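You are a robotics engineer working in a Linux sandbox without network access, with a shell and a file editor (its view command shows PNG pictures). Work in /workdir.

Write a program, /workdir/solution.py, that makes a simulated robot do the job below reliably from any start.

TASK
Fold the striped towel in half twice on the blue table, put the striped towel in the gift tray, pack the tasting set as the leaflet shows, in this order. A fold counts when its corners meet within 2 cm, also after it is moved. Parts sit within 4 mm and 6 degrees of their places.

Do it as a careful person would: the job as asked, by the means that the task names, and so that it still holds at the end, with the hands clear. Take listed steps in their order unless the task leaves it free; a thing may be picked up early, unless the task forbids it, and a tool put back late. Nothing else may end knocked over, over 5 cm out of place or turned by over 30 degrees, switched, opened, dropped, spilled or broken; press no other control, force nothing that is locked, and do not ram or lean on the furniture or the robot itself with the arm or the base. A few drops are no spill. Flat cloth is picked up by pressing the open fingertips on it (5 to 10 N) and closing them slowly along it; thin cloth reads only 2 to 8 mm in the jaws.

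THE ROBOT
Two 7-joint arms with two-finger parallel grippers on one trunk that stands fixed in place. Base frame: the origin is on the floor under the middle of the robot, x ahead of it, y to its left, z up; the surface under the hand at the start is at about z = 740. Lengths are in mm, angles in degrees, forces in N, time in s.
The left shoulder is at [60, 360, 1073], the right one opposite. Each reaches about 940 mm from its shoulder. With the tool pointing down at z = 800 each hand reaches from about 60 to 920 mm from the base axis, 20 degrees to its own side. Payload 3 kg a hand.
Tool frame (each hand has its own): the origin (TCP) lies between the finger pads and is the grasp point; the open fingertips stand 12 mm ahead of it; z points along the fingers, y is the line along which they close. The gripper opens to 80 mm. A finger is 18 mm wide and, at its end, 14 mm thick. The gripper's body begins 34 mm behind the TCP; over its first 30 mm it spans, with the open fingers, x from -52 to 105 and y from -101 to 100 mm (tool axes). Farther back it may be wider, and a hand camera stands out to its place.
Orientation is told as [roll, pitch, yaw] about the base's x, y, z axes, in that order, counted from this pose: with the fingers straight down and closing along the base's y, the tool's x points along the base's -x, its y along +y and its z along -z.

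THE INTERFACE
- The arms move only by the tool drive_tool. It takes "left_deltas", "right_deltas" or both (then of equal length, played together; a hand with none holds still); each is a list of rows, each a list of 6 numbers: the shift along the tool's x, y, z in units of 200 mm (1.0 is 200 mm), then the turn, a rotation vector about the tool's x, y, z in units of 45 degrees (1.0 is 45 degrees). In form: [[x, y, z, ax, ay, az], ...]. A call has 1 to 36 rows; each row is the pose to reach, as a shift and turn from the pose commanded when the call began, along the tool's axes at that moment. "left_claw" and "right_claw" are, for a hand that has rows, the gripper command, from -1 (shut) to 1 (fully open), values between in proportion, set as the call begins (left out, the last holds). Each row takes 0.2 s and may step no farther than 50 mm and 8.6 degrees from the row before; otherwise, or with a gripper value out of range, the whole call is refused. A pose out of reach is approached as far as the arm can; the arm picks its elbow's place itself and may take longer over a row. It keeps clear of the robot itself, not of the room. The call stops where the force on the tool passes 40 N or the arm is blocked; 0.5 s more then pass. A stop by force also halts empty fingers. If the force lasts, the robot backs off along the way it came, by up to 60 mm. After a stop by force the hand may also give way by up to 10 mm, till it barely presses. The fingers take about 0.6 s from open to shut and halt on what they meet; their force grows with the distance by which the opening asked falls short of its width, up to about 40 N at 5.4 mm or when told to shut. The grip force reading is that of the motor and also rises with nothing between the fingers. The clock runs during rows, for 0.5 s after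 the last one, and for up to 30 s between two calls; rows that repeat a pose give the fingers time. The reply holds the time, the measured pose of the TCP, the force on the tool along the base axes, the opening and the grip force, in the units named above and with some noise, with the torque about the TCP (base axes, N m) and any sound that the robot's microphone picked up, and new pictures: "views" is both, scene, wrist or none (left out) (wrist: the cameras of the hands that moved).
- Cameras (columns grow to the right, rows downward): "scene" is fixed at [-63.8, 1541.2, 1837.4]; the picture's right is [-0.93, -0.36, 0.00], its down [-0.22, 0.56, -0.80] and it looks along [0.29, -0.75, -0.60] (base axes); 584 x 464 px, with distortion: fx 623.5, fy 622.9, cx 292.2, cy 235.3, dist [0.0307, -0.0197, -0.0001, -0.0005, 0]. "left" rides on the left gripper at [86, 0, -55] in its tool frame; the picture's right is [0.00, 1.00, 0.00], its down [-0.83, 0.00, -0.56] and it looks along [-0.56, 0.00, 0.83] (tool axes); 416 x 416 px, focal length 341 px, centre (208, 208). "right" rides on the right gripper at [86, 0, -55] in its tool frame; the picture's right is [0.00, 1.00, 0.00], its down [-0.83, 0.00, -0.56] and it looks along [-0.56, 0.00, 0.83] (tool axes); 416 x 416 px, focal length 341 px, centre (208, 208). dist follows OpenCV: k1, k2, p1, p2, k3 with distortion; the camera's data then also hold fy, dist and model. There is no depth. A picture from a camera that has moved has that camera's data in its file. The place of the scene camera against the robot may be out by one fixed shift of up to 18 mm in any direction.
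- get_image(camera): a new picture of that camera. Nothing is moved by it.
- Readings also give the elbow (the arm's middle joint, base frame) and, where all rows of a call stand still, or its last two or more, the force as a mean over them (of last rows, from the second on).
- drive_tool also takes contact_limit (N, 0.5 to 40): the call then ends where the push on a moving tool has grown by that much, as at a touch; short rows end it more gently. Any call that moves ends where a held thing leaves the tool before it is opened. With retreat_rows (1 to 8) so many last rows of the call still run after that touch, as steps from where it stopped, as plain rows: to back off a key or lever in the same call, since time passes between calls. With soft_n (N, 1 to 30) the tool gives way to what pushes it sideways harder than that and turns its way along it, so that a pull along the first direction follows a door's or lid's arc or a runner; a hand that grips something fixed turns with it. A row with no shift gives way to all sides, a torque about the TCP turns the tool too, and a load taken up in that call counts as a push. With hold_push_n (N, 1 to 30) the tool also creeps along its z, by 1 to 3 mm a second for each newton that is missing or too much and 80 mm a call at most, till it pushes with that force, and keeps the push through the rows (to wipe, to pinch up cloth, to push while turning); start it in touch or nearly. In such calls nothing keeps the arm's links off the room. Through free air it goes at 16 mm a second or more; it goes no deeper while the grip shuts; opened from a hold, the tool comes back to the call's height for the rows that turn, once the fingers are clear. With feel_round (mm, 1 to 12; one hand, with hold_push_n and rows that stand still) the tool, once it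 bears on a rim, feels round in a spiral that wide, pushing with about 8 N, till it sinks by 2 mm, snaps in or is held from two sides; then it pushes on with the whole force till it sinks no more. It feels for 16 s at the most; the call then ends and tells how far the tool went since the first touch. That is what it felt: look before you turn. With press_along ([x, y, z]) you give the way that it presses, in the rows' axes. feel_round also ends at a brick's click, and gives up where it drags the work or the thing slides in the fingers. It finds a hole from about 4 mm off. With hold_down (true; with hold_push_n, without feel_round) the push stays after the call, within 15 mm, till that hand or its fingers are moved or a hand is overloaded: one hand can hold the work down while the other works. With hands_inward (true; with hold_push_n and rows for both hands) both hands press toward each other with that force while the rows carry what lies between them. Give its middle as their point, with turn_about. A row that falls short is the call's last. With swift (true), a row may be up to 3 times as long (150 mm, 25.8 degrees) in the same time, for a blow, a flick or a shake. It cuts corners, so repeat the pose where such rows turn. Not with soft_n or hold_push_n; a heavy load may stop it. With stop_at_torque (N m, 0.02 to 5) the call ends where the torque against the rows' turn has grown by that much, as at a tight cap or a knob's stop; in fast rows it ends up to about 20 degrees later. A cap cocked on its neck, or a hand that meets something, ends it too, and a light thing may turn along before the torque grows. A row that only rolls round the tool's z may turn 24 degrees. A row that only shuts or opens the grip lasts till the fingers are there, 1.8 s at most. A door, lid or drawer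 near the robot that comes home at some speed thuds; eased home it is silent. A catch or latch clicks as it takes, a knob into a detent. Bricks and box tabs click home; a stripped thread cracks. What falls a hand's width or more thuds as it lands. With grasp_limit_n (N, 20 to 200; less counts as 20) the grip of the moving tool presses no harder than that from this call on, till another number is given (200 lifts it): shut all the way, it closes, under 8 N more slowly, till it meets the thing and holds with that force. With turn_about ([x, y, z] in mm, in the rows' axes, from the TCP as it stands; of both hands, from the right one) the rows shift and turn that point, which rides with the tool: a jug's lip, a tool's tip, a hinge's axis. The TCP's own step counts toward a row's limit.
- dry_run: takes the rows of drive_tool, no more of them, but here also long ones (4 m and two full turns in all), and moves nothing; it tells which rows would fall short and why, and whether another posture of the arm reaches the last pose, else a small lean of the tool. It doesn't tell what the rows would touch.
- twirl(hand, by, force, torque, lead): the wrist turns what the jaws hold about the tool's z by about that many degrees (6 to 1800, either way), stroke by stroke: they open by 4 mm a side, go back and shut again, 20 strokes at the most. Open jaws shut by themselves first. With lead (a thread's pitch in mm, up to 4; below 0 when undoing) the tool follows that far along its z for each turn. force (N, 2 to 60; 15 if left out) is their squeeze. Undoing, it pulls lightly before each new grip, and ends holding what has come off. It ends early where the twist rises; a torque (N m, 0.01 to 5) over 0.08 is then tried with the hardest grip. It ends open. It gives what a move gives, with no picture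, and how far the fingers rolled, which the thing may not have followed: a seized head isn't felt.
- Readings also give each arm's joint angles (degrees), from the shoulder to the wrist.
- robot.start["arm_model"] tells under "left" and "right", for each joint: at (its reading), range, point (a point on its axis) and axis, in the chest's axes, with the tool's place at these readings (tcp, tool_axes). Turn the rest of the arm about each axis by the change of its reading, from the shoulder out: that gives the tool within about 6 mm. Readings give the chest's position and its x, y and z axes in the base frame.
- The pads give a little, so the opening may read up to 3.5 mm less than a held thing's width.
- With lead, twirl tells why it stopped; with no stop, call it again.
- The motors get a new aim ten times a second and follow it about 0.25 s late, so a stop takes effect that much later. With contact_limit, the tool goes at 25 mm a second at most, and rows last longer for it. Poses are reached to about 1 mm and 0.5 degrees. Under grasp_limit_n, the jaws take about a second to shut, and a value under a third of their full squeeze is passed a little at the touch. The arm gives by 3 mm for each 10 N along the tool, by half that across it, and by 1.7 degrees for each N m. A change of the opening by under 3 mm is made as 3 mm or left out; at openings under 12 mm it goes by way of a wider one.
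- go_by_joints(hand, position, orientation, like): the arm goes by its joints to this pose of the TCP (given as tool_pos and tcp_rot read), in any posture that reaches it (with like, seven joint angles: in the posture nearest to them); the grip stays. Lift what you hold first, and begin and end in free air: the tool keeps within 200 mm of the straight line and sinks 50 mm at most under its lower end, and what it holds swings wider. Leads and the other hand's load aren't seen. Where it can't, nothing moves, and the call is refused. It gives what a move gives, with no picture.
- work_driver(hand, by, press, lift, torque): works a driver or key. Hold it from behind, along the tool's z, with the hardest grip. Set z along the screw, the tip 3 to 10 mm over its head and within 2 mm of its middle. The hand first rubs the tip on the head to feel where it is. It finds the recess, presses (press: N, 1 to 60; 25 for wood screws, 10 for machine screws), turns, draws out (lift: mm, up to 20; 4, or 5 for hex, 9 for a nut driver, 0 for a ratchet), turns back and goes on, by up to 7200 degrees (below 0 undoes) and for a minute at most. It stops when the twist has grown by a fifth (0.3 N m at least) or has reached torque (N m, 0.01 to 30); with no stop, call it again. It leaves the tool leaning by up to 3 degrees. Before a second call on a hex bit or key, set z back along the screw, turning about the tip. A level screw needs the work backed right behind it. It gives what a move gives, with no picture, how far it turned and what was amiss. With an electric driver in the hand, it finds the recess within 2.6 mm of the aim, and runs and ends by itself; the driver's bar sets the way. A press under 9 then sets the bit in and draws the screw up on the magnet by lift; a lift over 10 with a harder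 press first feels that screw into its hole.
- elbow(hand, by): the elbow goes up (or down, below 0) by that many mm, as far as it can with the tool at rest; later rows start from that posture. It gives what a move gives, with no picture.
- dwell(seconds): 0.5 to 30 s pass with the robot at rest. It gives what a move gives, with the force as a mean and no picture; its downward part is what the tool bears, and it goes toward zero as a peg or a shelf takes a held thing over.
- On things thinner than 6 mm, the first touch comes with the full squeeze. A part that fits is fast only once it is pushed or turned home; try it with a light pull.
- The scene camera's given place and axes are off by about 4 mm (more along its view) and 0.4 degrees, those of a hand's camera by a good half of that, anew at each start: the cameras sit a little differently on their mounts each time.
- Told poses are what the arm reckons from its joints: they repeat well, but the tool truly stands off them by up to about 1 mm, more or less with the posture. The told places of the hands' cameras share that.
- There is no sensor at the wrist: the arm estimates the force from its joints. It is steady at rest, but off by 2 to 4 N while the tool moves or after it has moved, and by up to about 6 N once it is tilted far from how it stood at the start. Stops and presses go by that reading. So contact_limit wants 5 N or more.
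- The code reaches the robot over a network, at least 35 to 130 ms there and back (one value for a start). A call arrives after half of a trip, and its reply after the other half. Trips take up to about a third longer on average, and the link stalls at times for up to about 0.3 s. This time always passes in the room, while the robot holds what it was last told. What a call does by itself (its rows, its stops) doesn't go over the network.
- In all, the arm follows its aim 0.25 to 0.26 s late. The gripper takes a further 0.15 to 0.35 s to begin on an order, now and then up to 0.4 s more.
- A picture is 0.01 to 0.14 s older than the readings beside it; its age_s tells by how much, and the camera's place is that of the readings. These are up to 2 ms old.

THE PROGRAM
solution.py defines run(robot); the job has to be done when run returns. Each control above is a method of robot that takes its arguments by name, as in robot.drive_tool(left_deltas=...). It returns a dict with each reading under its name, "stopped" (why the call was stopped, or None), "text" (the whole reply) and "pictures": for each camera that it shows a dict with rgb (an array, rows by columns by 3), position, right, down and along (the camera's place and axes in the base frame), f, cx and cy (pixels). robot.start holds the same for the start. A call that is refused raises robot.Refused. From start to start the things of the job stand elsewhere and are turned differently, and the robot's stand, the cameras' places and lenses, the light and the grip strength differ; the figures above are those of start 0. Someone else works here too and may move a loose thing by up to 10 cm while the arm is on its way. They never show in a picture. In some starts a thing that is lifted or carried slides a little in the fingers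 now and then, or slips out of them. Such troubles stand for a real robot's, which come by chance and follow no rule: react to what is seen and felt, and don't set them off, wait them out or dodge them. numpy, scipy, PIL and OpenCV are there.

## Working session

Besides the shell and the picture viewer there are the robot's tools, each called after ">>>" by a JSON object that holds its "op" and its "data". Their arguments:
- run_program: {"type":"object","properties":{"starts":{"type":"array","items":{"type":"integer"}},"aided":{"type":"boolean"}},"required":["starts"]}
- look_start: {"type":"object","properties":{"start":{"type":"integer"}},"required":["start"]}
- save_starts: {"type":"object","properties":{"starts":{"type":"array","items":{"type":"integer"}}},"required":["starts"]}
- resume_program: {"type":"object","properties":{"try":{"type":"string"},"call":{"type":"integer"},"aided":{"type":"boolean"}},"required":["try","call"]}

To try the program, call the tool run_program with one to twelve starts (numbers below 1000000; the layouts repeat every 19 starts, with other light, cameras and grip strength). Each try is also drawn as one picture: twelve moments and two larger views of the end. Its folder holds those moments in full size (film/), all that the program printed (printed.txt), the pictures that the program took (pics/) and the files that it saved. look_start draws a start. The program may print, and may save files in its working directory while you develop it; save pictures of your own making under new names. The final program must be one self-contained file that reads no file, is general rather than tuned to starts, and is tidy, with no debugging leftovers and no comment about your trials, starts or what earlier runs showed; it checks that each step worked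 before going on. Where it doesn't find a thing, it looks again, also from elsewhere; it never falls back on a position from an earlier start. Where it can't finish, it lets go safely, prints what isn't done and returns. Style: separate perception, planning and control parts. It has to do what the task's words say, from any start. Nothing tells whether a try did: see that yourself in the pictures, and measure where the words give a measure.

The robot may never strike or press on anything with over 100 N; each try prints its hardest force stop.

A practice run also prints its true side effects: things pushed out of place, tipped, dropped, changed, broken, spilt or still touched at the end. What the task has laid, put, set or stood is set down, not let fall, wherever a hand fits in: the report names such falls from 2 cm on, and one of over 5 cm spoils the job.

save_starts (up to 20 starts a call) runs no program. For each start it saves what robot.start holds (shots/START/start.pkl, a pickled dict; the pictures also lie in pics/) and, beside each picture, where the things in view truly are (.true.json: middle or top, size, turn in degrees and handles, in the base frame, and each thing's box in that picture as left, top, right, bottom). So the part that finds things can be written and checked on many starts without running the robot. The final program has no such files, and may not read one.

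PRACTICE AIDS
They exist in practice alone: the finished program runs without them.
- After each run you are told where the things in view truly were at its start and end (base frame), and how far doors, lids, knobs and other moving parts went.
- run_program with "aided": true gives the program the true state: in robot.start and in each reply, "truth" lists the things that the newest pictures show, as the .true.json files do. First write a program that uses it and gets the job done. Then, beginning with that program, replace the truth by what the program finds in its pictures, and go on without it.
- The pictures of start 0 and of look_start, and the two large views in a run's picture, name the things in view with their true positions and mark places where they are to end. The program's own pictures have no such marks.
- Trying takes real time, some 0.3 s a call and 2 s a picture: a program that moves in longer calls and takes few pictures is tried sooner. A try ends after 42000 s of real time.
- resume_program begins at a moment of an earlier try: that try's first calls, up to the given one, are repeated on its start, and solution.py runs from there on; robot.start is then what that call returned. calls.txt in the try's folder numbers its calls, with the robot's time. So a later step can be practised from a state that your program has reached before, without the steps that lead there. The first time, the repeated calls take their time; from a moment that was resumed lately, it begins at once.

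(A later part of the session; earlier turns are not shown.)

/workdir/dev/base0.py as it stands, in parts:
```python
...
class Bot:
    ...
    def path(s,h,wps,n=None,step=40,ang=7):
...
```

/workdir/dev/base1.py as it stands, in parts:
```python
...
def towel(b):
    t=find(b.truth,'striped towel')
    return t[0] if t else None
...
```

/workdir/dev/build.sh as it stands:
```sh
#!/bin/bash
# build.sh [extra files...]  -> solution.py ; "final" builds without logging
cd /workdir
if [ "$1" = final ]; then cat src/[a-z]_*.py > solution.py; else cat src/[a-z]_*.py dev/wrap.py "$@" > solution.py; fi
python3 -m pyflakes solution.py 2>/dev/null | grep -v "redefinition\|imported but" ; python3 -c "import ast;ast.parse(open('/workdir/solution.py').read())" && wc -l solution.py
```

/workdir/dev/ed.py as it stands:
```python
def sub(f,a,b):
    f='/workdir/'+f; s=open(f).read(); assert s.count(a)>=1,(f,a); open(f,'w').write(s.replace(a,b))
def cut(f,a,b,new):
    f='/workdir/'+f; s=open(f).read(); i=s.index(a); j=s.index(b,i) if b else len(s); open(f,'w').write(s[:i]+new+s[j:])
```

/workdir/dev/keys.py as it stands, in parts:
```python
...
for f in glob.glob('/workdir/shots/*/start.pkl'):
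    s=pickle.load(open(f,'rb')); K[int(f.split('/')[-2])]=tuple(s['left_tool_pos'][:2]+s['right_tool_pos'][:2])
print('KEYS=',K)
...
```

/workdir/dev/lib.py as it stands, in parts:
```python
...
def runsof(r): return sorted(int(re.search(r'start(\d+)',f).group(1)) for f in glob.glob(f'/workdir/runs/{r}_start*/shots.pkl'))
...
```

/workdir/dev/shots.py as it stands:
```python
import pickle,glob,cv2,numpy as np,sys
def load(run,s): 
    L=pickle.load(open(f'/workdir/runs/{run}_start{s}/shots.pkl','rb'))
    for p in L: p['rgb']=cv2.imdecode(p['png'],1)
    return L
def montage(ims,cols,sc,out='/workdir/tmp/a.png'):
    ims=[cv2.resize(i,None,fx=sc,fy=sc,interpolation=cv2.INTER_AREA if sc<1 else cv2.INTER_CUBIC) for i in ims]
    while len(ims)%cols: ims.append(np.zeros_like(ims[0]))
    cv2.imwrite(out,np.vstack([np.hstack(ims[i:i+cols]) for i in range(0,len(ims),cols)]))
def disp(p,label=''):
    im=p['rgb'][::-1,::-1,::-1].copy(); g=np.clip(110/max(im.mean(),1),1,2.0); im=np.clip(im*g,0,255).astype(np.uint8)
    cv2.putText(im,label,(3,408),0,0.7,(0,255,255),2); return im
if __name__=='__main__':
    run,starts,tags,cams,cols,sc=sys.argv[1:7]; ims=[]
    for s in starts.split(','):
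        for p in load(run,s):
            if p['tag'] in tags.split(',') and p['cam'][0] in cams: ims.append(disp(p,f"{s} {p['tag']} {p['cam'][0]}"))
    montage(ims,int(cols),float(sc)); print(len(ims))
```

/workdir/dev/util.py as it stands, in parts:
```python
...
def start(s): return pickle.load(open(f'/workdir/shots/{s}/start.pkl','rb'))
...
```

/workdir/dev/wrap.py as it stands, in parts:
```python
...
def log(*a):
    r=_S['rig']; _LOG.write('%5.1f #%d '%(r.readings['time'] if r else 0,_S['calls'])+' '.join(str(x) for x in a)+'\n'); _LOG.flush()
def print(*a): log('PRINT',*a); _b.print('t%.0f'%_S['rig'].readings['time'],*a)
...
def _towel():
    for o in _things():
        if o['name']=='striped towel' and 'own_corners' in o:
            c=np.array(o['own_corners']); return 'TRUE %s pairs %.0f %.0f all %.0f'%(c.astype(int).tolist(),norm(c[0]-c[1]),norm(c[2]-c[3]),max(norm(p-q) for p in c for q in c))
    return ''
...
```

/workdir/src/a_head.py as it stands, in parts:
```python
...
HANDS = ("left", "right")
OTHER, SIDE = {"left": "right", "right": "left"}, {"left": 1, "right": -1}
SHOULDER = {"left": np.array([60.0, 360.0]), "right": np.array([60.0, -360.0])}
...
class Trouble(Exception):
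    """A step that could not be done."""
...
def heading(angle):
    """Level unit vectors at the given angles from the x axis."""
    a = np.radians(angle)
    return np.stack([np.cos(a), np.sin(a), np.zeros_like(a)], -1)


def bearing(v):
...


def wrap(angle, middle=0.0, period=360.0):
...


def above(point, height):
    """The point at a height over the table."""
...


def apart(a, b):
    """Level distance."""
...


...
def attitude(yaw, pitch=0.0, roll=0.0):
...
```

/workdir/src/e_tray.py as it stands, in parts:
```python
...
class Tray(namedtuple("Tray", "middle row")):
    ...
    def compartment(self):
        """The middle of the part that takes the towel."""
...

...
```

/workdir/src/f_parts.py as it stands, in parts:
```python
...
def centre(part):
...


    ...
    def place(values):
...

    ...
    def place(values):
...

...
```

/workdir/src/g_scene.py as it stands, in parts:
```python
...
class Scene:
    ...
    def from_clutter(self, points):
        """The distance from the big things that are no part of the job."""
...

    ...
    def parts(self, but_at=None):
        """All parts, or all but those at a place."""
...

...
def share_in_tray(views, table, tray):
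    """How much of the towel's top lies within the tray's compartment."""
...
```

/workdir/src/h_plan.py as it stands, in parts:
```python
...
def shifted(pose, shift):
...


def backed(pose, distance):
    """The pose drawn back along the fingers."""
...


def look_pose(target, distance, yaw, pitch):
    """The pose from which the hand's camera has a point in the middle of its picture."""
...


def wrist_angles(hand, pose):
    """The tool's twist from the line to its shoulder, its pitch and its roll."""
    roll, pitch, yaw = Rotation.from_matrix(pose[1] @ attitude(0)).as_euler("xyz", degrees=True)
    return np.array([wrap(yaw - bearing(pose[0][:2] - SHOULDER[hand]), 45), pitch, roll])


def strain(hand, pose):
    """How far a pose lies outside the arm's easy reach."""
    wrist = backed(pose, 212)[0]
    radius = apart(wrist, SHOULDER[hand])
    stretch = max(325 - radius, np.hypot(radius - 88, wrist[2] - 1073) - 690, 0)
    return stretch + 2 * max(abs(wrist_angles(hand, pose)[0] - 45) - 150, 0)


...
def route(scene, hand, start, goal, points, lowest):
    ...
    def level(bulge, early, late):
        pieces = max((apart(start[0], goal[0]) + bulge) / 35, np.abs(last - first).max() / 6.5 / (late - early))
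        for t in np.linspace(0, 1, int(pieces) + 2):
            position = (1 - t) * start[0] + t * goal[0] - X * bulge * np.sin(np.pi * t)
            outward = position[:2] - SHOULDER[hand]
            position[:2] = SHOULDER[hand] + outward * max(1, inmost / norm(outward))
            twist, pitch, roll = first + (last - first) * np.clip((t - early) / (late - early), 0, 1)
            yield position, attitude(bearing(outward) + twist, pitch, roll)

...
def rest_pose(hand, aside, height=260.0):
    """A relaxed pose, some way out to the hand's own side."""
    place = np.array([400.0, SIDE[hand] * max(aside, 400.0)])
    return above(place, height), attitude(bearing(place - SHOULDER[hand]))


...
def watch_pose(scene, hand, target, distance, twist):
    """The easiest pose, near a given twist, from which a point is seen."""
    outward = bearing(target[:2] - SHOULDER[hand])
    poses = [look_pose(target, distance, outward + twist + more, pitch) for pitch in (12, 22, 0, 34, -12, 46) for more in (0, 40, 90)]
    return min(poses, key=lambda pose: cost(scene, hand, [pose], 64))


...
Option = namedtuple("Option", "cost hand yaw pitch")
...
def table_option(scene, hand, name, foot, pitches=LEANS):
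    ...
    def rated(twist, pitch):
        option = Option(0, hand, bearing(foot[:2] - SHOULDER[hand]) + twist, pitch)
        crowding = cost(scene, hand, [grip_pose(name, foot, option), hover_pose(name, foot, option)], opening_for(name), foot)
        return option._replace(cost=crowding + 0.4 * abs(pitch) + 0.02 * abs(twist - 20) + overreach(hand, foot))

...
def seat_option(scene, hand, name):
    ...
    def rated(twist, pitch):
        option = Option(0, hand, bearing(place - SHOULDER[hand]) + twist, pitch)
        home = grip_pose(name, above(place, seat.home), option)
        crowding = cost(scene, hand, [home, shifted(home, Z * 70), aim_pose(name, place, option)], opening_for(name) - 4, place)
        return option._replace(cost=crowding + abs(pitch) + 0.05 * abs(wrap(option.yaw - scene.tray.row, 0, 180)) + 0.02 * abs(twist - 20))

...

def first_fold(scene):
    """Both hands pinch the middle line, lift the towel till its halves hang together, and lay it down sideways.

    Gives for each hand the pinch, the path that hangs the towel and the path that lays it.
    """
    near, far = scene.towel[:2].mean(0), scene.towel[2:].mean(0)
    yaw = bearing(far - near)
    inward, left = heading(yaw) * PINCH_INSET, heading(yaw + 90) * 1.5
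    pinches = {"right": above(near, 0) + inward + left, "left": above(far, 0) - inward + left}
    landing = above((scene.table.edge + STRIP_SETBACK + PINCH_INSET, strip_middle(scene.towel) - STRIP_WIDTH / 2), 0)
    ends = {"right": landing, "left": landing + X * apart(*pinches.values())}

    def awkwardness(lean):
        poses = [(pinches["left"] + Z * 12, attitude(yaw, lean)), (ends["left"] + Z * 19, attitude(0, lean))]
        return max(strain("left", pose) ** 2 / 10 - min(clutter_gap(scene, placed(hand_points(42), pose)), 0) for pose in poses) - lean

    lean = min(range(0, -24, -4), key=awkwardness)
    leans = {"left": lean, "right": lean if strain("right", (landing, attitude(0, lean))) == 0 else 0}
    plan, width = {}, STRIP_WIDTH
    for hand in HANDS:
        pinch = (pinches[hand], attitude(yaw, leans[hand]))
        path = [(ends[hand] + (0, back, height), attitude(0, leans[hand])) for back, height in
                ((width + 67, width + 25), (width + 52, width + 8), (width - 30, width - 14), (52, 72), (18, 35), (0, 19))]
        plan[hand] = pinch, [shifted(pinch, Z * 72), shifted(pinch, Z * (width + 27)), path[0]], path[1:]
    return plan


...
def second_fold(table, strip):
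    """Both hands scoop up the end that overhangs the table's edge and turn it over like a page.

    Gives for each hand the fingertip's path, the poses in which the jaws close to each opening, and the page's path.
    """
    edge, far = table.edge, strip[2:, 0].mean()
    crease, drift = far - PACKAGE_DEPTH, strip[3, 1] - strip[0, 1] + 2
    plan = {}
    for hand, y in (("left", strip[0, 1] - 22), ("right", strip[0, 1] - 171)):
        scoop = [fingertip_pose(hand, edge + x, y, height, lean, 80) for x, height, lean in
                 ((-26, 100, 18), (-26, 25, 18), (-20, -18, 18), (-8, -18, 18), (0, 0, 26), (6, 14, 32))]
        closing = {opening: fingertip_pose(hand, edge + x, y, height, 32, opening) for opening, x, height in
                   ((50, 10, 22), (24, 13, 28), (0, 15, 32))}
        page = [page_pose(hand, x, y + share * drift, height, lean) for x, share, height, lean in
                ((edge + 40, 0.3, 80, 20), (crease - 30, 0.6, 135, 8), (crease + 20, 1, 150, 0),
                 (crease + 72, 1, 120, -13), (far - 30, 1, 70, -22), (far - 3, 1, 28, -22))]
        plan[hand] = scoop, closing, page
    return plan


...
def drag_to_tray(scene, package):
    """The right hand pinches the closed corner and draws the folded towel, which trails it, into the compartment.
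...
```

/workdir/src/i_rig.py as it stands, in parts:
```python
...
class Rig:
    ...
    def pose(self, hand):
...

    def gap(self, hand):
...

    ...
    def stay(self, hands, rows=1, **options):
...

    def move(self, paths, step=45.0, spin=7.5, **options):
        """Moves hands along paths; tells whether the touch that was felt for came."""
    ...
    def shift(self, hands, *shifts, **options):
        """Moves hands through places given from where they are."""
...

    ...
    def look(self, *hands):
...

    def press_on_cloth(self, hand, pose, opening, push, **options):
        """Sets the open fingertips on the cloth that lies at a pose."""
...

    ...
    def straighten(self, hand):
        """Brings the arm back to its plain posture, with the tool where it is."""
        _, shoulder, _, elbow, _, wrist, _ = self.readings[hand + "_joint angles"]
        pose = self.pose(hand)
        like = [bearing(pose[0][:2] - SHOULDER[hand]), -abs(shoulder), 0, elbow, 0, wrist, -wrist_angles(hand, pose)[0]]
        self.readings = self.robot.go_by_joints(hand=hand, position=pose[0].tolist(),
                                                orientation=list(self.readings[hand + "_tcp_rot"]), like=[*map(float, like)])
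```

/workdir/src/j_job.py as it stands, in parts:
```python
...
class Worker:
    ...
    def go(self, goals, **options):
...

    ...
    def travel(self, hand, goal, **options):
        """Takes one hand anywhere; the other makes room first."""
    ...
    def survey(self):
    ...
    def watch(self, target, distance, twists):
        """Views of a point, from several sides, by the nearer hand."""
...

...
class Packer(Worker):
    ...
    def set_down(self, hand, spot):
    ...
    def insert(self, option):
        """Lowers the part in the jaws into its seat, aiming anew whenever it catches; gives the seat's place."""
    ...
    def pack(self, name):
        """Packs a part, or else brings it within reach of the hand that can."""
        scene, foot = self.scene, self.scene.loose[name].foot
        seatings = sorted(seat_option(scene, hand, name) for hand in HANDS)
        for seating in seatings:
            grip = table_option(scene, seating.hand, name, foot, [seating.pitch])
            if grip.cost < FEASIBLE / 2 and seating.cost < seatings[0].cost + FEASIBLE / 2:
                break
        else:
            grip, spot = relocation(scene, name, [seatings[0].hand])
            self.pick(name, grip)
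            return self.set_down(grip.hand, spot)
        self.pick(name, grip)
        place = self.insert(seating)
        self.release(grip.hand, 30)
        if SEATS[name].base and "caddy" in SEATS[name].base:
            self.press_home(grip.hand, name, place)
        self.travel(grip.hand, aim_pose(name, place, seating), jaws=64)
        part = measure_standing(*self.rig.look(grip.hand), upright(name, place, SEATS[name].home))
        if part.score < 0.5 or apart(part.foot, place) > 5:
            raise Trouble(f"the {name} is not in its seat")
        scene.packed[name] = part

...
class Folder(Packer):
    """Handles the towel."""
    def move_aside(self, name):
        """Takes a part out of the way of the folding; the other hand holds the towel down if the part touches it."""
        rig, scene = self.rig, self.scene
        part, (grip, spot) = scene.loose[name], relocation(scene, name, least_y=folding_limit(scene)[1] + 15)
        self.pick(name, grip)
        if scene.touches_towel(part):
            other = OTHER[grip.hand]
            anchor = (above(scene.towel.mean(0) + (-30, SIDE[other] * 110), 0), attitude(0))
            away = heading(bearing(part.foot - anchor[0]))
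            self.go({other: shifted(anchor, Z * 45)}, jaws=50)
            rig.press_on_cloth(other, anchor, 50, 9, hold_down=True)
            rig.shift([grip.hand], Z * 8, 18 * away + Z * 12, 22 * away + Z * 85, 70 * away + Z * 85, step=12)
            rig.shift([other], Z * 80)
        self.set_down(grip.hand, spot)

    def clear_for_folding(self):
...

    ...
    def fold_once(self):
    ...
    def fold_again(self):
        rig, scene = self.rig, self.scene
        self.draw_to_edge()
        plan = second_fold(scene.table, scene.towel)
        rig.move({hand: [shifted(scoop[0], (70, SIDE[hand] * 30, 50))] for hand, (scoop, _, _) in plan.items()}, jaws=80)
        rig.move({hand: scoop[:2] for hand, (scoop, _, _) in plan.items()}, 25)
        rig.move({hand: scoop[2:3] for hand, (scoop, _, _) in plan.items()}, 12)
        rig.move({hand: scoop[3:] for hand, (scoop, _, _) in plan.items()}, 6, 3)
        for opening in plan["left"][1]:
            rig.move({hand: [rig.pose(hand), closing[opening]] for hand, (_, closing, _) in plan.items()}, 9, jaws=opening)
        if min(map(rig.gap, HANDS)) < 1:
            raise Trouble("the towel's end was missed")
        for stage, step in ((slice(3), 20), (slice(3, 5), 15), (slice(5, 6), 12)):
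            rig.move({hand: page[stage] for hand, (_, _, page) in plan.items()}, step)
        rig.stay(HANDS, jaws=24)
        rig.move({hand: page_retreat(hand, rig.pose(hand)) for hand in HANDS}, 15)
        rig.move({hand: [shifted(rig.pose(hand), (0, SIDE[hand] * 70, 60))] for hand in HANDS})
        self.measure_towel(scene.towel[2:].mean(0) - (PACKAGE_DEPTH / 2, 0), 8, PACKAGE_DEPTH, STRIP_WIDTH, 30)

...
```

```bash
cd /workdir; grep -n -A14 "> lay_in_tray" runs/024_start2/log.txt | cut -c1-260; grep -B3 "> lay_in_tray" runs/024_start2/log.txt | cut -c1-330; grep find_tray runs/024_start2/log.txt | cut -c1-200; ls runs/024_start2 runs/024_start2/film; sed -n 1,5p runs/024_start2/calls.txt | cut -c1-200
```

```text
33:133.4 #58 > lay_in_tray
34-142.5 #60   straighten ('right', [21, -42, -25, 152, -18, 68, 15]) 
35-151.0 #62   straighten ('left', [9, -39, -14, 152, -10, 66, 8]) 
36-155.8 #64   . TRUE [[634, 113, 745], [631, 112, 749], [626, 109, 741], [626, 112, 743]] pairs 5 4 all 10 [[506.0, -64.0, 20.0]]
37-157.4 #65   . TRUE [[634, 113, 745], [631, 112, 749], [626, 109, 741], [626, 112, 743]] pairs 5 4 all 10 [[507.0, -63.0, 18.0]]
38-159.8 #66   . TRUE [[630, 108, 744], [627, 105, 747], [620, 104, 741], [620, 107, 743]] pairs 5 4 all 11 [[507.0, -62.0, 19.0]]
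39-159.8 #66   pinch ('right', 4.2, [47, 33, -11, 127, 17, 21, -32]) 
40-165.2 #67   . TRUE [[521, -210, 750], [523, -217, 753], [500, -211, 746], [502, -210, 748]] pairs 8 3 all 25 [[658.0, -374.0, 23.0]]
41-167.4 #68   . TRUE [[521, -209, 750], [523, -217, 753], [500, -211, 746], [502, -210, 748]] pairs 9 3 all 25 [[658.0, -374.0, 25.0]]
42-168.6 #69   . TRUE [[521, -209, 750], [523, -217, 753], [500, -211, 746], [502, -210, 748]] pairs 9 3 all 25 [[658.0, -374.0, 141.0]]
43-174.2 #71   . TRUE [[521, -209, 750], [523, -217, 753], [500, -211, 746], [502, -210, 748]] pairs 9 3 all 25 [[480.0, -357.0, 343.0]]
44-174.2 #71   find_tray Tray(middle=array([ 430.9, -287. ]), row=82.27366410082753) 
45-174.2 #71   share_in_tray 1.00 TRUE [[521, -209, 750], [523, -217, 753], [500, -211, 746], [502, -210, 748]] pairs 9 3 all 25 
46-174.2 #71 > pick green caddy (left yaw 39 pitch 12 cost 5)
47-178.4 #73   confirm green caddy [617.  554.4   0. ] tilt 0.0 sc 0.83 moved 1.7 TRUE tea caddy d[0.0, 0.6, 0.0] tilt 0 
127.2 #55   . TRUE [[636, 117, 746], [632, 116, 749], [627, 113, 741], [627, 116, 743]] pairs 5 4 all 11 [[579.0, 100.0, 177.0], [580.0, -51.0, 177.0]]
128.6 #56   . TRUE [[636, 117, 746], [632, 116, 749], [627, 113, 741], [627, 116, 743]] pairs 5 4 all 11 [[578.0, 169.0, 238.0], [579.0, -120.0, 237.0]]
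133.4 #58   find_cloth [[487.5, 121.6], [484.7, -80.0], [638.8, -85.1], [633.3, 119.9]] sides [150.  203.3] TRUE [[636, 117, 746], [632, 116, 749], [627, 113, 741], [627, 116, 743]] pairs 5 4 all 11 
133.4 #58 > lay_in_tray
 10.5 #6   find_tray Tray(middle=array([ 431.1, -286.9]), row=82.84169456712118) 
174.2 #71   find_tray Tray(middle=array([ 430.9, -287. ]), row=82.27366410082753) 
runs/024_start2:
calls.txt
film
film.png
log.txt
pics
printed.txt
shots.pkl
solution.py

runs/024_start2/film:
00_0s.png
01_27s.png
02_51s.png
03_77s.png
04_102s.png
05_133s.png
06_160s.png
07_201s.png
08_252s.png
09_317s.png
10_392s.png
11_473s.png
1 1.9 s drive_tool
2 2.7 s drive_tool
3 5.3 s drive_tool
4 6.1 s drive_tool
5 9.7 s drive_tool
```

```bash
cd /workdir; for s in 0 7; do echo == $s; grep -B7 -A3 "out of reach" runs/024_start$s/log.txt | cut -c1-420; done; grep -h find_tray runs/02[34]_start*/log.txt | awk 'NR%2==1' | cut -c1-100
```

```text
== 0
214.2 #101   feel True z 54.4 off [0.0, -0.4, 3.5] F [0.5, 0.6, 1.1] j35 [23, -25] 
218.5 #105   pack red caddy [ 370.1 -290.7    5. ] tilt 0.0 sc 0.83 TRUE tea caddy d[-1.1, -0.3, 0.0] tilt 0 
218.5 #105 > pick cup (left yaw 30 pitch 0 cost 0)
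225.3 #107   confirm cup [650.1 464.3   0. ] tilt 0.0 sc 1.00 moved 1.6 TRUE tasting cup d[0.9, -0.3, 0.0] tilt 0 
227.2 #109   confirm cup [649.7 464.2   0. ] tilt 0.0 sc 0.94 moved 0.4 TRUE tasting cup d[1.3, -0.2, 0.0] tilt 0 
229.8 #111   feel False z 41.5 off [-0.2, -0.2, 0.5] F [-0.3, 0.3, 0.4] j35 [-3, 4] 
231.3 #112 > insert (left yaw 104 pitch 0 cost 14)
236.9 #113   !  ['left hand out of reach, approached as far as the arm can: row 23 (row 23: joint 7 at its end (1 is at the shoulder); short by 17.0 mm and 2.0 degrees)'] [([399.1, -238.6, 865.3], [113, 88, -88, 88, 88, 88, 118])] ['move', 'travel', 'insert', 'pack']
236.9 #113 PRINT Trying again: a pose is out of reach.
236.9 #113 > free_hands
236.9 #113 > set_down left [402.0, -120.0, 740.0]
242.9 #115   measure_held cup [ 403.  -119.3   20.9] tilt 0.3 sc 0.70 moved [-1.0, 0.3, -0.3] TRUE tasting cup d[0.1, -0.8, 0.1] tilt 0 
--
400.9 #207   !  ['heard: snap'] [([371.1, -292.2, 823.0], [48, 50, 20, 82, -20, 50, 0])] ['stay', 'press_home', 'pack', 'keep_at']
403.9 #210   pack red lid [ 369.3 -291.8   54. ] tilt 0.0 sc 0.87 TRUE caddy lid d[-1.3, -1.2, 0.0] tilt 0 (1.2s)
403.9 #210 > pick infuser (left yaw 9 pitch 0 cost 0)
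409.5 #212   confirm infuser [611.2 256.6   0. ] tilt 0.0 sc 0.99 moved 0.8 TRUE cup infuser d[0.8, -0.6, 0.0] tilt 0 
411.3 #214   confirm infuser [611.3 256.6   0. ] tilt 0.0 sc 0.99 moved 0.1 TRUE cup infuser d[0.7, -0.6, 0.0] tilt 0 
413.4 #216   feel False z 42.4 off [0.1, 0.2, -0.6] F [-0.7, -2.2, -0.4] j35 [0, 0] 
414.9 #217 > insert (left yaw 104 pitch 0 cost 12)
421.2 #218   !  ['left hand out of reach, approached as far as the arm can: row 23 (row 23: joint 7 at its end (1 is at the shoulder); short by 20.0 mm and 4.0 degrees)'] [([404.8, -253.7, 872.1], [111, 88, -89, 83, 88, 89, 118])] ['move', 'travel', 'insert', 'pack']
421.2 #218 PRINT Trying again: a pose is out of reach.
421.2 #218 > free_hands
421.2 #218 > set_down left [402.0, -120.0, 740.0]
427.9 #220   measure_held infuser [ 400.1 -120.2   22.4] tilt 0.5 sc 0.87 moved [-0.7, 0.2, 0.7] TRUE cup infuser d[-0.2, -0.7, 0.6] tilt 1 
--
469.5 #241   feel True z 63.8 off [0.6, 0.2, 3.7] F [-1.1, -0.1, 2.4] j35 [-2, -1] 
473.8 #245   pack infuser [ 384.4 -356.7   21. ] tilt 0.0 sc 0.99 TRUE cup infuser d[0.6, -0.3, 0.0] tilt 0 (1.3s)
473.8 #245 > pick cup lid (left yaw 38 pitch 0 cost 0)
478.8 #247   confirm cup lid [484.3 498.6   0. ] tilt 0.0 sc 0.98 moved 1.5 TRUE cup lid d[0.7, 0.4, -0.5] tilt 0 
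480.6 #249   confirm cup lid [484.1 498.3   0. ] tilt 0.0 sc 0.74 moved 0.4 TRUE cup lid d[0.9, 0.7, -0.5] tilt 0 
483.0 #251   feel False z 23.9 off [0.2, 0.6, -0.1] F [-1.6, 1.6, 0.2] j35 [-15, 29] 
484.7 #252 > insert (left yaw 104 pitch 0 cost 12)
497.1 #254   !  ['left hand out of reach, approached as far as the arm can: row 23 (row 23: joint 7 at its end (1 is at the shoulder); short by 17.0 mm and 2.0 degrees)'] [([389.2, -236.4, 859.3], [115, 83, -83, 90, 83, 83, 118])] ['move', 'travel', 'insert', 'pack']
497.1 #254 PRINT Trying again: a pose is out of reach.
497.1 #254 > free_hands
497.1 #254 > set_down left [384.0, -120.0, 740.0]
504.0 #256   measure_held cup lid [ 382.  -120.4   22.2] tilt 0.5 sc 0.79 moved [-0.1, 0.4, 0.1] TRUE cup lid d[-0.0, -1.5, -0.7] tilt 0 
== 7
202.1 #96   pack green caddy [ 429.3 -285.     5. ] tilt 0.0 sc 0.75 TRUE tea caddy d[-0.3, -0.0, 0.0] tilt 0 (1.1s)
202.1 #96 > pick red caddy (left yaw 34 pitch 12 cost 5)
205.4 #98   straighten ('left', [-1, -38, -4, 152, -3, 65, 2]) 
209.1 #100   confirm red caddy [407.3 447.4   0. ] tilt 0.0 sc 0.89 moved 2.6 TRUE tea caddy d[-1.3, -1.4, 0.0] tilt 0 
210.9 #102   confirm red caddy [407.1 447.1   0. ] tilt 0.0 sc 0.86 moved 0.4 TRUE tea caddy d[-1.1, -1.1, 0.0] tilt 0 
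213.7 #104   feel False z 51.9 off [-0.5, -0.4, 0.0] F [-1.4, 0.4, 1.4] j35 [-6, 12] 
215.4 #105 > insert (left yaw 127 pitch 12 cost 19)
223.9 #107   !  ['left hand out of reach, approached as far as the arm can: row 23 (row 23: joint 7 at its end (1 is at the shoulder); short by 6.0 mm and 1.0 degrees)'] [([521.5, -175.0, 822.9], [100, 76, -71, 92, 87, 64, 118])] ['move', 'travel', 'insert', 'pack']
223.9 #107 PRINT Trying again: a pose is out of reach.
223.9 #107 > free_hands
223.9 #107 > set_down left [528.0, -120.0, 740.0]
230.1 #109   measure_held red caddy [ 528.5 -117.7   20.7] tilt 0.5 sc 0.98 moved [1.1, 0.5, 0.4] TRUE tea caddy d[0.2, -0.3, 0.3] tilt 0 
--
338.7 #172   !  ['heard: snap'] [([431.3, -287.8, 823.8], [63, 52, -3, 74, 2, 51, 48])] ['stay', 'press_home', 'pack', 'keep_at']
341.6 #175   pack green lid [ 430.3 -285.9   54. ] tilt 0.0 sc 0.85 TRUE caddy lid d[-0.3, -0.1, 0.0] tilt 0 (2.7s)
341.6 #175 > pick red lid (left yaw -2 pitch 12 cost 5)
346.8 #177   confirm red lid [455.6 197.4   0. ] tilt 0.0 sc 0.94 moved 2.7 TRUE caddy lid d[-0.6, -0.4, 0.0] tilt 0 
348.6 #179   confirm red lid [455.4 197.1   0. ] tilt 0.0 sc 0.94 moved 0.3 TRUE caddy lid d[-0.4, -0.1, 0.0] tilt 0 
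351.1 #181   feel False z 16.7 off [0.6, 0.5, -0.2] F [-0.9, -1.7, 1.3] j35 [-8, 17] 
353.2 #182 > insert (left yaw 137 pitch 12 cost 19)
359.6 #183   !  ['left hand out of reach, approached as far as the arm can: row 24 (row 24: joint 7 at its end (1 is at the shoulder); short by 27.0 mm and 5.0 degrees)'] [([520.7, -182.9, 800.9], [100, 78, -70, 90, 90, 64, 118])] ['move', 'travel', 'insert', 'pack']
359.6 #183 PRINT Trying again: a pose is out of reach.
359.6 #183 > free_hands
359.6 #183 > set_down left [528.0, -120.0, 740.0]
366.6 #185   measure_held red lid [ 526.8 -120.    22.5] tilt 0.3 sc 0.96 moved [-0.3, 0.4, 0.0] TRUE caddy lid d[0.2, 0.0, 0.5] tilt 0 
 10.1 #6   find_tray Tray(middle=array([ 382.3, -358.3]), row=102.41877744443524) 
 10.8 #6   find_tray Tray(middle=array([ 409.6, -498.1]), row=95.9662248784264) 
 12.0 #6   find_tray Tray(middle=array([ 795. , -591.8]), row=248.6802337341822) 
 10.7 #6   find_tray Tray(middle=array([ 683.8, -551.2]), row=252.99954515400646) 
 13.4 #8   find_tray Tray(middle=array([ 469.5, -408. ]), row=67.65666844517654) 
 10.2 #6   find_tray Tray(middle=array([ 382.3, -358.2]), row=102.44059884991839) 
 10.8 #6   find_tray Tray(middle=array([ 715.9, -310.3]), row=297.1429350996498) 
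 11.1 #6   find_tray Tray(middle=array([ 352.4, -255.5]), row=44.374052418695726) 
139.0 #59   find_tray Tray(middle=array([ 467.5, -566. ]), row=-177.06356479746816) 
239.1 #122   find_tray Tray(middle=array([ 605.1, -508.2]), row=281.14788958484286) 
174.2 #71   find_tray Tray(middle=array([ 430.9, -287. ]), row=82.27366410082753) 
 10.7 #6   find_tray Tray(middle=array([ 427. , -256.2]), row=12.826667504946386) 
 10.5 #6   find_tray Tray(middle=array([ 601. , -603.9]), row=174.9622791658503) 
133.1 #57   find_tray Tray(middle=array([ 495.3, -289.4]), row=356.72368467605475) 
136.5 #59   find_tray Tray(middle=array([ 535.4, -499.5]), row=160.92990992158576) 
143.8 #59   find_tray Tray(middle=array([ 696.5, -358.7]), row=272.90296685286364) 
```

```bash
cd /workdir; python3 - <<'E'
import pickle,numpy as np
s=pickle.load(open('shots/0/start.pkl','rb'))
for h in('left','right'):
    m=s['arm_model'][h]
    print(h, [ (k) for k in m.keys()] if isinstance(m,dict) else type(m))
    for j in (m['joints'] if isinstance(m,dict) and 'joints' in m else m): print('  ',j)
E
python3 - <<'E'
import sys; sys.path.insert(0,'/workdir/dev')
exec(open('/workdir/dev/lib.py').read())
R=[]
for s in runsof('024'):
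    for p in load('024',s):
        if p['cam'] in HANDS: R.append((p['cam'],wrist_angles(p['cam'],p['tcp'])[0],*p['joints']))
for h in HANDS:
    A=np.array([r[1:] for r in R if r[0]==h]); A=A[np.argsort(A[:,0])]
    print(h); print(A[np.linspace(0,len(A)-1,14).astype(int)].round())
E
```

```text
left ['at', 'range', 'point', 'axis', 'slides', 'tcp', 'tool_axes']
   at
   range
   point
   axis
   slides
   tcp
   tool_axes
right ['at', 'range', 'point', 'axis', 'slides', 'tcp', 'tool_axes']
   at
   range
   point
   axis
   slides
   tcp
   tool_axes
left
[[-61.   6. -40. -14. 138. -15.  87. -47.]
 [-30.  32. -13.  -5. 126.  -7.  78. -25.]
 [  9.   7.  -4.  -0.  95.   3. 115.   8.]
 [ 13.  25. -12.   7. 132.   4.  72.  10.]
 [ 19.   5.   7.   5. 142.  -1.  31.  20.]
 [ 20.  20.   8.   9. 162.   7.  21.  12.]
 [ 20.   7.  18.   3. 135.  -2.  27.  21.]
 [ 20.   8.  26.   2. 133.  -3.  21.  22.]
 [ 20.  21.  32.   3. 117.  -3.  32.  22.]
 [ 20.  26.  17.  -2. 156.   5.   8.  17.]
 [ 20.  16.  20.   4. 125.  -3.  35.  22.]
 [ 26.  27.  -0.  17. 120.   5.  72.  22.]
 [ 58.  11. -15.  -1. 118.   6.  81.  54.]
 [138.  77.  53. -24.  75.  35.  51. 119.]]
right
[[ -67.   19.   31.  -14.  104.   10.   46.   61.]
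 [ -57.    0.   21.  -19.  120.   10.   40.   50.]
 [ -19.    3.   42.   -6.   84.    5.   54.   16.]
 [  -9.   17.  -26.   11.  145.    6.   73.    4.]
 [  -8.  -11.  -13.   36.  130.    9.   73.    1.]
 [   0.  -14.   14.   -3.  131.    2.   35.   -1.]
 [  20.   16.   32.   13.  119.  -14.   31.  -10.]
 [  20.   38.   35.   15.  118.  -18.   29.   -8.]
 [  20.   21.   31.   20.  106.  -14.   45.  -11.]
 [  20.   31.   24.   26.  124.  -17.   36.   -8.]
 [  20.   13.   35.   11.  114.  -11.   33.  -13.]
 [  36.   -9.  -13.    3.  130.   -6.   74.  -31.]
 [  60.   -2.  -39.   -7.  138.  -10.   86.  -51.]
 [ 138.  -22.   27.   20.  112.  -13.   43. -129.]]
```

```bash
cd /workdir; python3 - <<'E'
import pickle,numpy as np
s=pickle.load(open('shots/0/start.pkl','rb'))
for h in('left','right'):
    m=s['arm_model'][h]
    print(h)
    for k in m: print('  ',k,m[k])
E
```

```text
left
   at [3.9, -4.13, 2.56, 127.04, 0.25, 57.11, 6.4]
   range [[-164.0, 164.0], [-99.0, 99.0], [-164.0, 164.0], [6.0, 174.0], [-164.0, 164.0], [-33.0, 179.0], [-209.0, 119.0]]
   point [[60.0, 360.0, 0.0], [60.0, 360.0, 0.0], [37.3, 361.5, 315.2], [119.1, 352.3, 321.1], [484.0, 311.5, 181.7], [484.0, 311.5, 181.7], [571.4, 301.7, 74.7]]
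   axis [[0.0, 0.0, -1.0], [0.0681, 0.9977, 0.0], [0.0719, -0.0049, -0.9974], [0.1124, 0.9937, 0.0032], [-0.8344, 0.0926, 0.5434], [0.11, 0.9939, -0.0004], [0.0004, 0.0004, 1.0]]
   slides [False, False, False, False, False, False, False]
   tcp [571.4, 301.7, -25.3]
   tool_axes [[-1.0, -0.0015, 0.0004], [-0.0015, 1.0, -0.0004], [-0.0004, -0.0004, -1.0]]
right
   at [9.5, 6.34, 4.78, 109.08, -0.7, 64.73, 14.64]
   range [[-164.0, 164.0], [-99.0, 99.0], [-164.0, 164.0], [6.0, 174.0], [-164.0, 164.0], [-33.0, 179.0], [-209.0, 119.0]]
   point [[60.0, -360.0, 0.0], [60.0, -360.0, 0.0], [94.4, -354.2, 314.1], [173.9, -334.0, 305.0], [544.2, -239.1, 214.8], [544.2, -239.1, 214.8], [629.2, -217.2, 107.6]]
   axis [[0.0, 0.0, 1.0], [-0.165, 0.9863, 0.0], [0.1089, 0.0182, 0.9939], [-0.2461, 0.9692, 0.0092], [0.8746, 0.2262, -0.4288], [-0.2512, 0.9679, -0.0019], [-0.0017, -0.0023, -1.0]]
   slides [False, False, False, False, False, False, False]
   tcp [629.0, -217.5, 7.6]
   tool_axes [[-1.0, 0.0016, 0.0016], [0.0016, 1.0, -0.0023], [-0.0017, -0.0023, -1.0]]
```

```bash
cd /workdir; python3 - <<'E'
exec(open('dev/ed.py').read())
P='src/h_plan.py'
cut(P,'def wrist_angles','def strain','''def twisted(hand, place, twist):
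    """The yaw that is turned inward by a twist from the line that leads from a shoulder to a place."""
    return bearing(place[:2] - SHOULDER[hand]) - SIDE[hand] * twist


def wrist_angles(hand, pose):
    """The tool's twist, pitch and roll."""
    roll, pitch, yaw = Rotation.from_matrix(pose[1] @ attitude(0)).as_euler("xyz", degrees=True)
    return np.array([wrap(SIDE[hand] * (twisted(hand, pose[0], 0) - yaw), 45), pitch, roll])


''')
sub(P,'yield position, attitude(bearing(outward) + twist, pitch, roll)','yield position, attitude(twisted(hand, position, twist), pitch, roll)')
sub(P,'attitude(bearing(place - SHOULDER[hand]))\n','attitude(twisted(hand, place, 0))\n')
sub(P,'''    outward = bearing(target[:2] - SHOULDER[hand])
    poses = [look_pose(target, distance, outward + twist + more, pitch) for pitch in (12, 22, 0, 34, -12, 46) for more in (0, 40, 90)]
''','''    poses = [look_pose(target, distance, twisted(hand, target, twist + more), pitch)
             for pitch in (12, 22, 0, 34, -12, 46) for more in (0, 40, 90)]
''')
sub(P,'Option(0, hand, bearing(foot[:2] - SHOULDER[hand]) + twist, pitch)','Option(0, hand, twisted(hand, foot, twist), pitch)')
sub(P,'Option(0, hand, bearing(place - SHOULDER[hand]) + twist, pitch)','Option(0, hand, twisted(hand, place, twist), pitch)')
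sub(P,'strip[3, 1] - strip[0, 1] + 2','strip[3, 1] - strip[0, 1] + 4')
sub(P,'(far - 3, 1, 28, -22)','(far - 1, 1, 28, -22)')
sub(P,'''def first_fold(scene):''','''def parting(scene, part):
    """Where one hand holds the towel down, and the level pull by which the other frees a part that touches it."""
    outward = bearing(part.foot[:2] - scene.towel.mean(0))

    def crowding(swerve):
        end = part.foot + 70 * heading(outward + swerve)
        gaps = [apart(end, centre(other)) for other in scene.parts(part.foot)]
        return 0.1 * abs(swerve) - min(*gaps, scene.from_clutter(end) - 40, 110)

    anchor = above(part.foot - 175 * heading(outward), 0), attitude(outward, -12)
    return anchor, 70 * heading(outward + min(range(-40, 41, 20), key=crowding))


def first_fold(scene):''')
R='src/i_rig.py'
sub(R,'like = [bearing(pose[0][:2] - SHOULDER[hand]), -abs(shoulder)','like = [-SIDE[hand] * twisted(hand, pose[0], 0), -abs(shoulder)')
J='src/j_job.py'
cut(J,'''            other = OTHER[grip.hand]
            anchor''','''        self.set_down(grip.hand, spot)

    def clear''','''            other, (anchor, pull) = OTHER[grip.hand], parting(scene, part)
            self.go({other: backed(anchor, 45)}, jaws=50)
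            rig.press_on_cloth(other, anchor, 50, 9, hold_down=True)
            rig.shift([grip.hand], Z * 1.5, pull + Z * 1.5, step=6)
            rig.shift([grip.hand], Z * 30, step=15)
            rig.move({other: [backed(anchor, 120)]})
''')
sub(J,'''        if min(map(rig.gap, HANDS)) < 1:
            raise Trouble("the towel's end was missed")
''','')
E
cat > dev/x_cloth.py <<'E'
VAR={0:((22,16),76,8),1:((12,9),56,8),2:((22,16),50,9)}
def _run(robot):
    w=Folder(robot); k=int(abs(robot.start['left_tool_pos'][0])*10)%3; off,op,push=VAR[k]; log('VARIANT',k,VAR[k])
    try:
        w.survey(); w.clear_for_folding(); w.fold_once(); w.fold_again()
        rig,scene=w.rig,w.scene; log('> lay_in_tray')
        pinch,path=drag_to_tray(scene,scene.towel+np.subtract(off,(22,16)))
        w.travel('right',shifted(pinch,Z*42),jaws=op)
        rig.press_on_cloth('right',pinch,op,push); rig.look('right')
        if rig.stay(['right'],jaws=0,grasp_limit_n=30,hold_push_n=push): rig.stay(['right'],2,jaws=0,grasp_limit_n=30)
        rig.look('right'); log("pinch ('right', %.1f"%rig.gap('right'),_towel())
        rig.move({'right':path},25); rig.stay(['right'],jaws=36); rig.shift(['right'],Z*120)
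        views=w.watch(above(scene.tray.compartment(),15),330,[30]); share_in_tray(views,scene.table,scene.tray)
    except Trouble as t: print(t)
E
grep -n "hold_down" src/*.py; dev/build.sh dev/x_cloth.py; python3 - <<'E'
import pickle,glob
for s in range(19):
    try: st=pickle.load(open(f'/workdir/shots/{s}/start.pkl','rb')); print(s,int(abs(st['left_tool_pos'][0])*10)%3,end=' | ')
    except Exception as e: print(s,'?',end=' | ')
E
```

```text
src/j_job.py:245:            rig.press_on_cloth(other, anchor, 50, 9, hold_down=True)
1610 solution.py
0 0 | 1 0 | 2 2 | 3 0 | 4 2 | 5 2 | 6 1 | 7 1 | 8 2 | 9 2 | 10 0 | 11 0 | 12 2 | 13 0 | 14 0 | 15 1 | 16 1 | 17 2 | 18 0 | 
```

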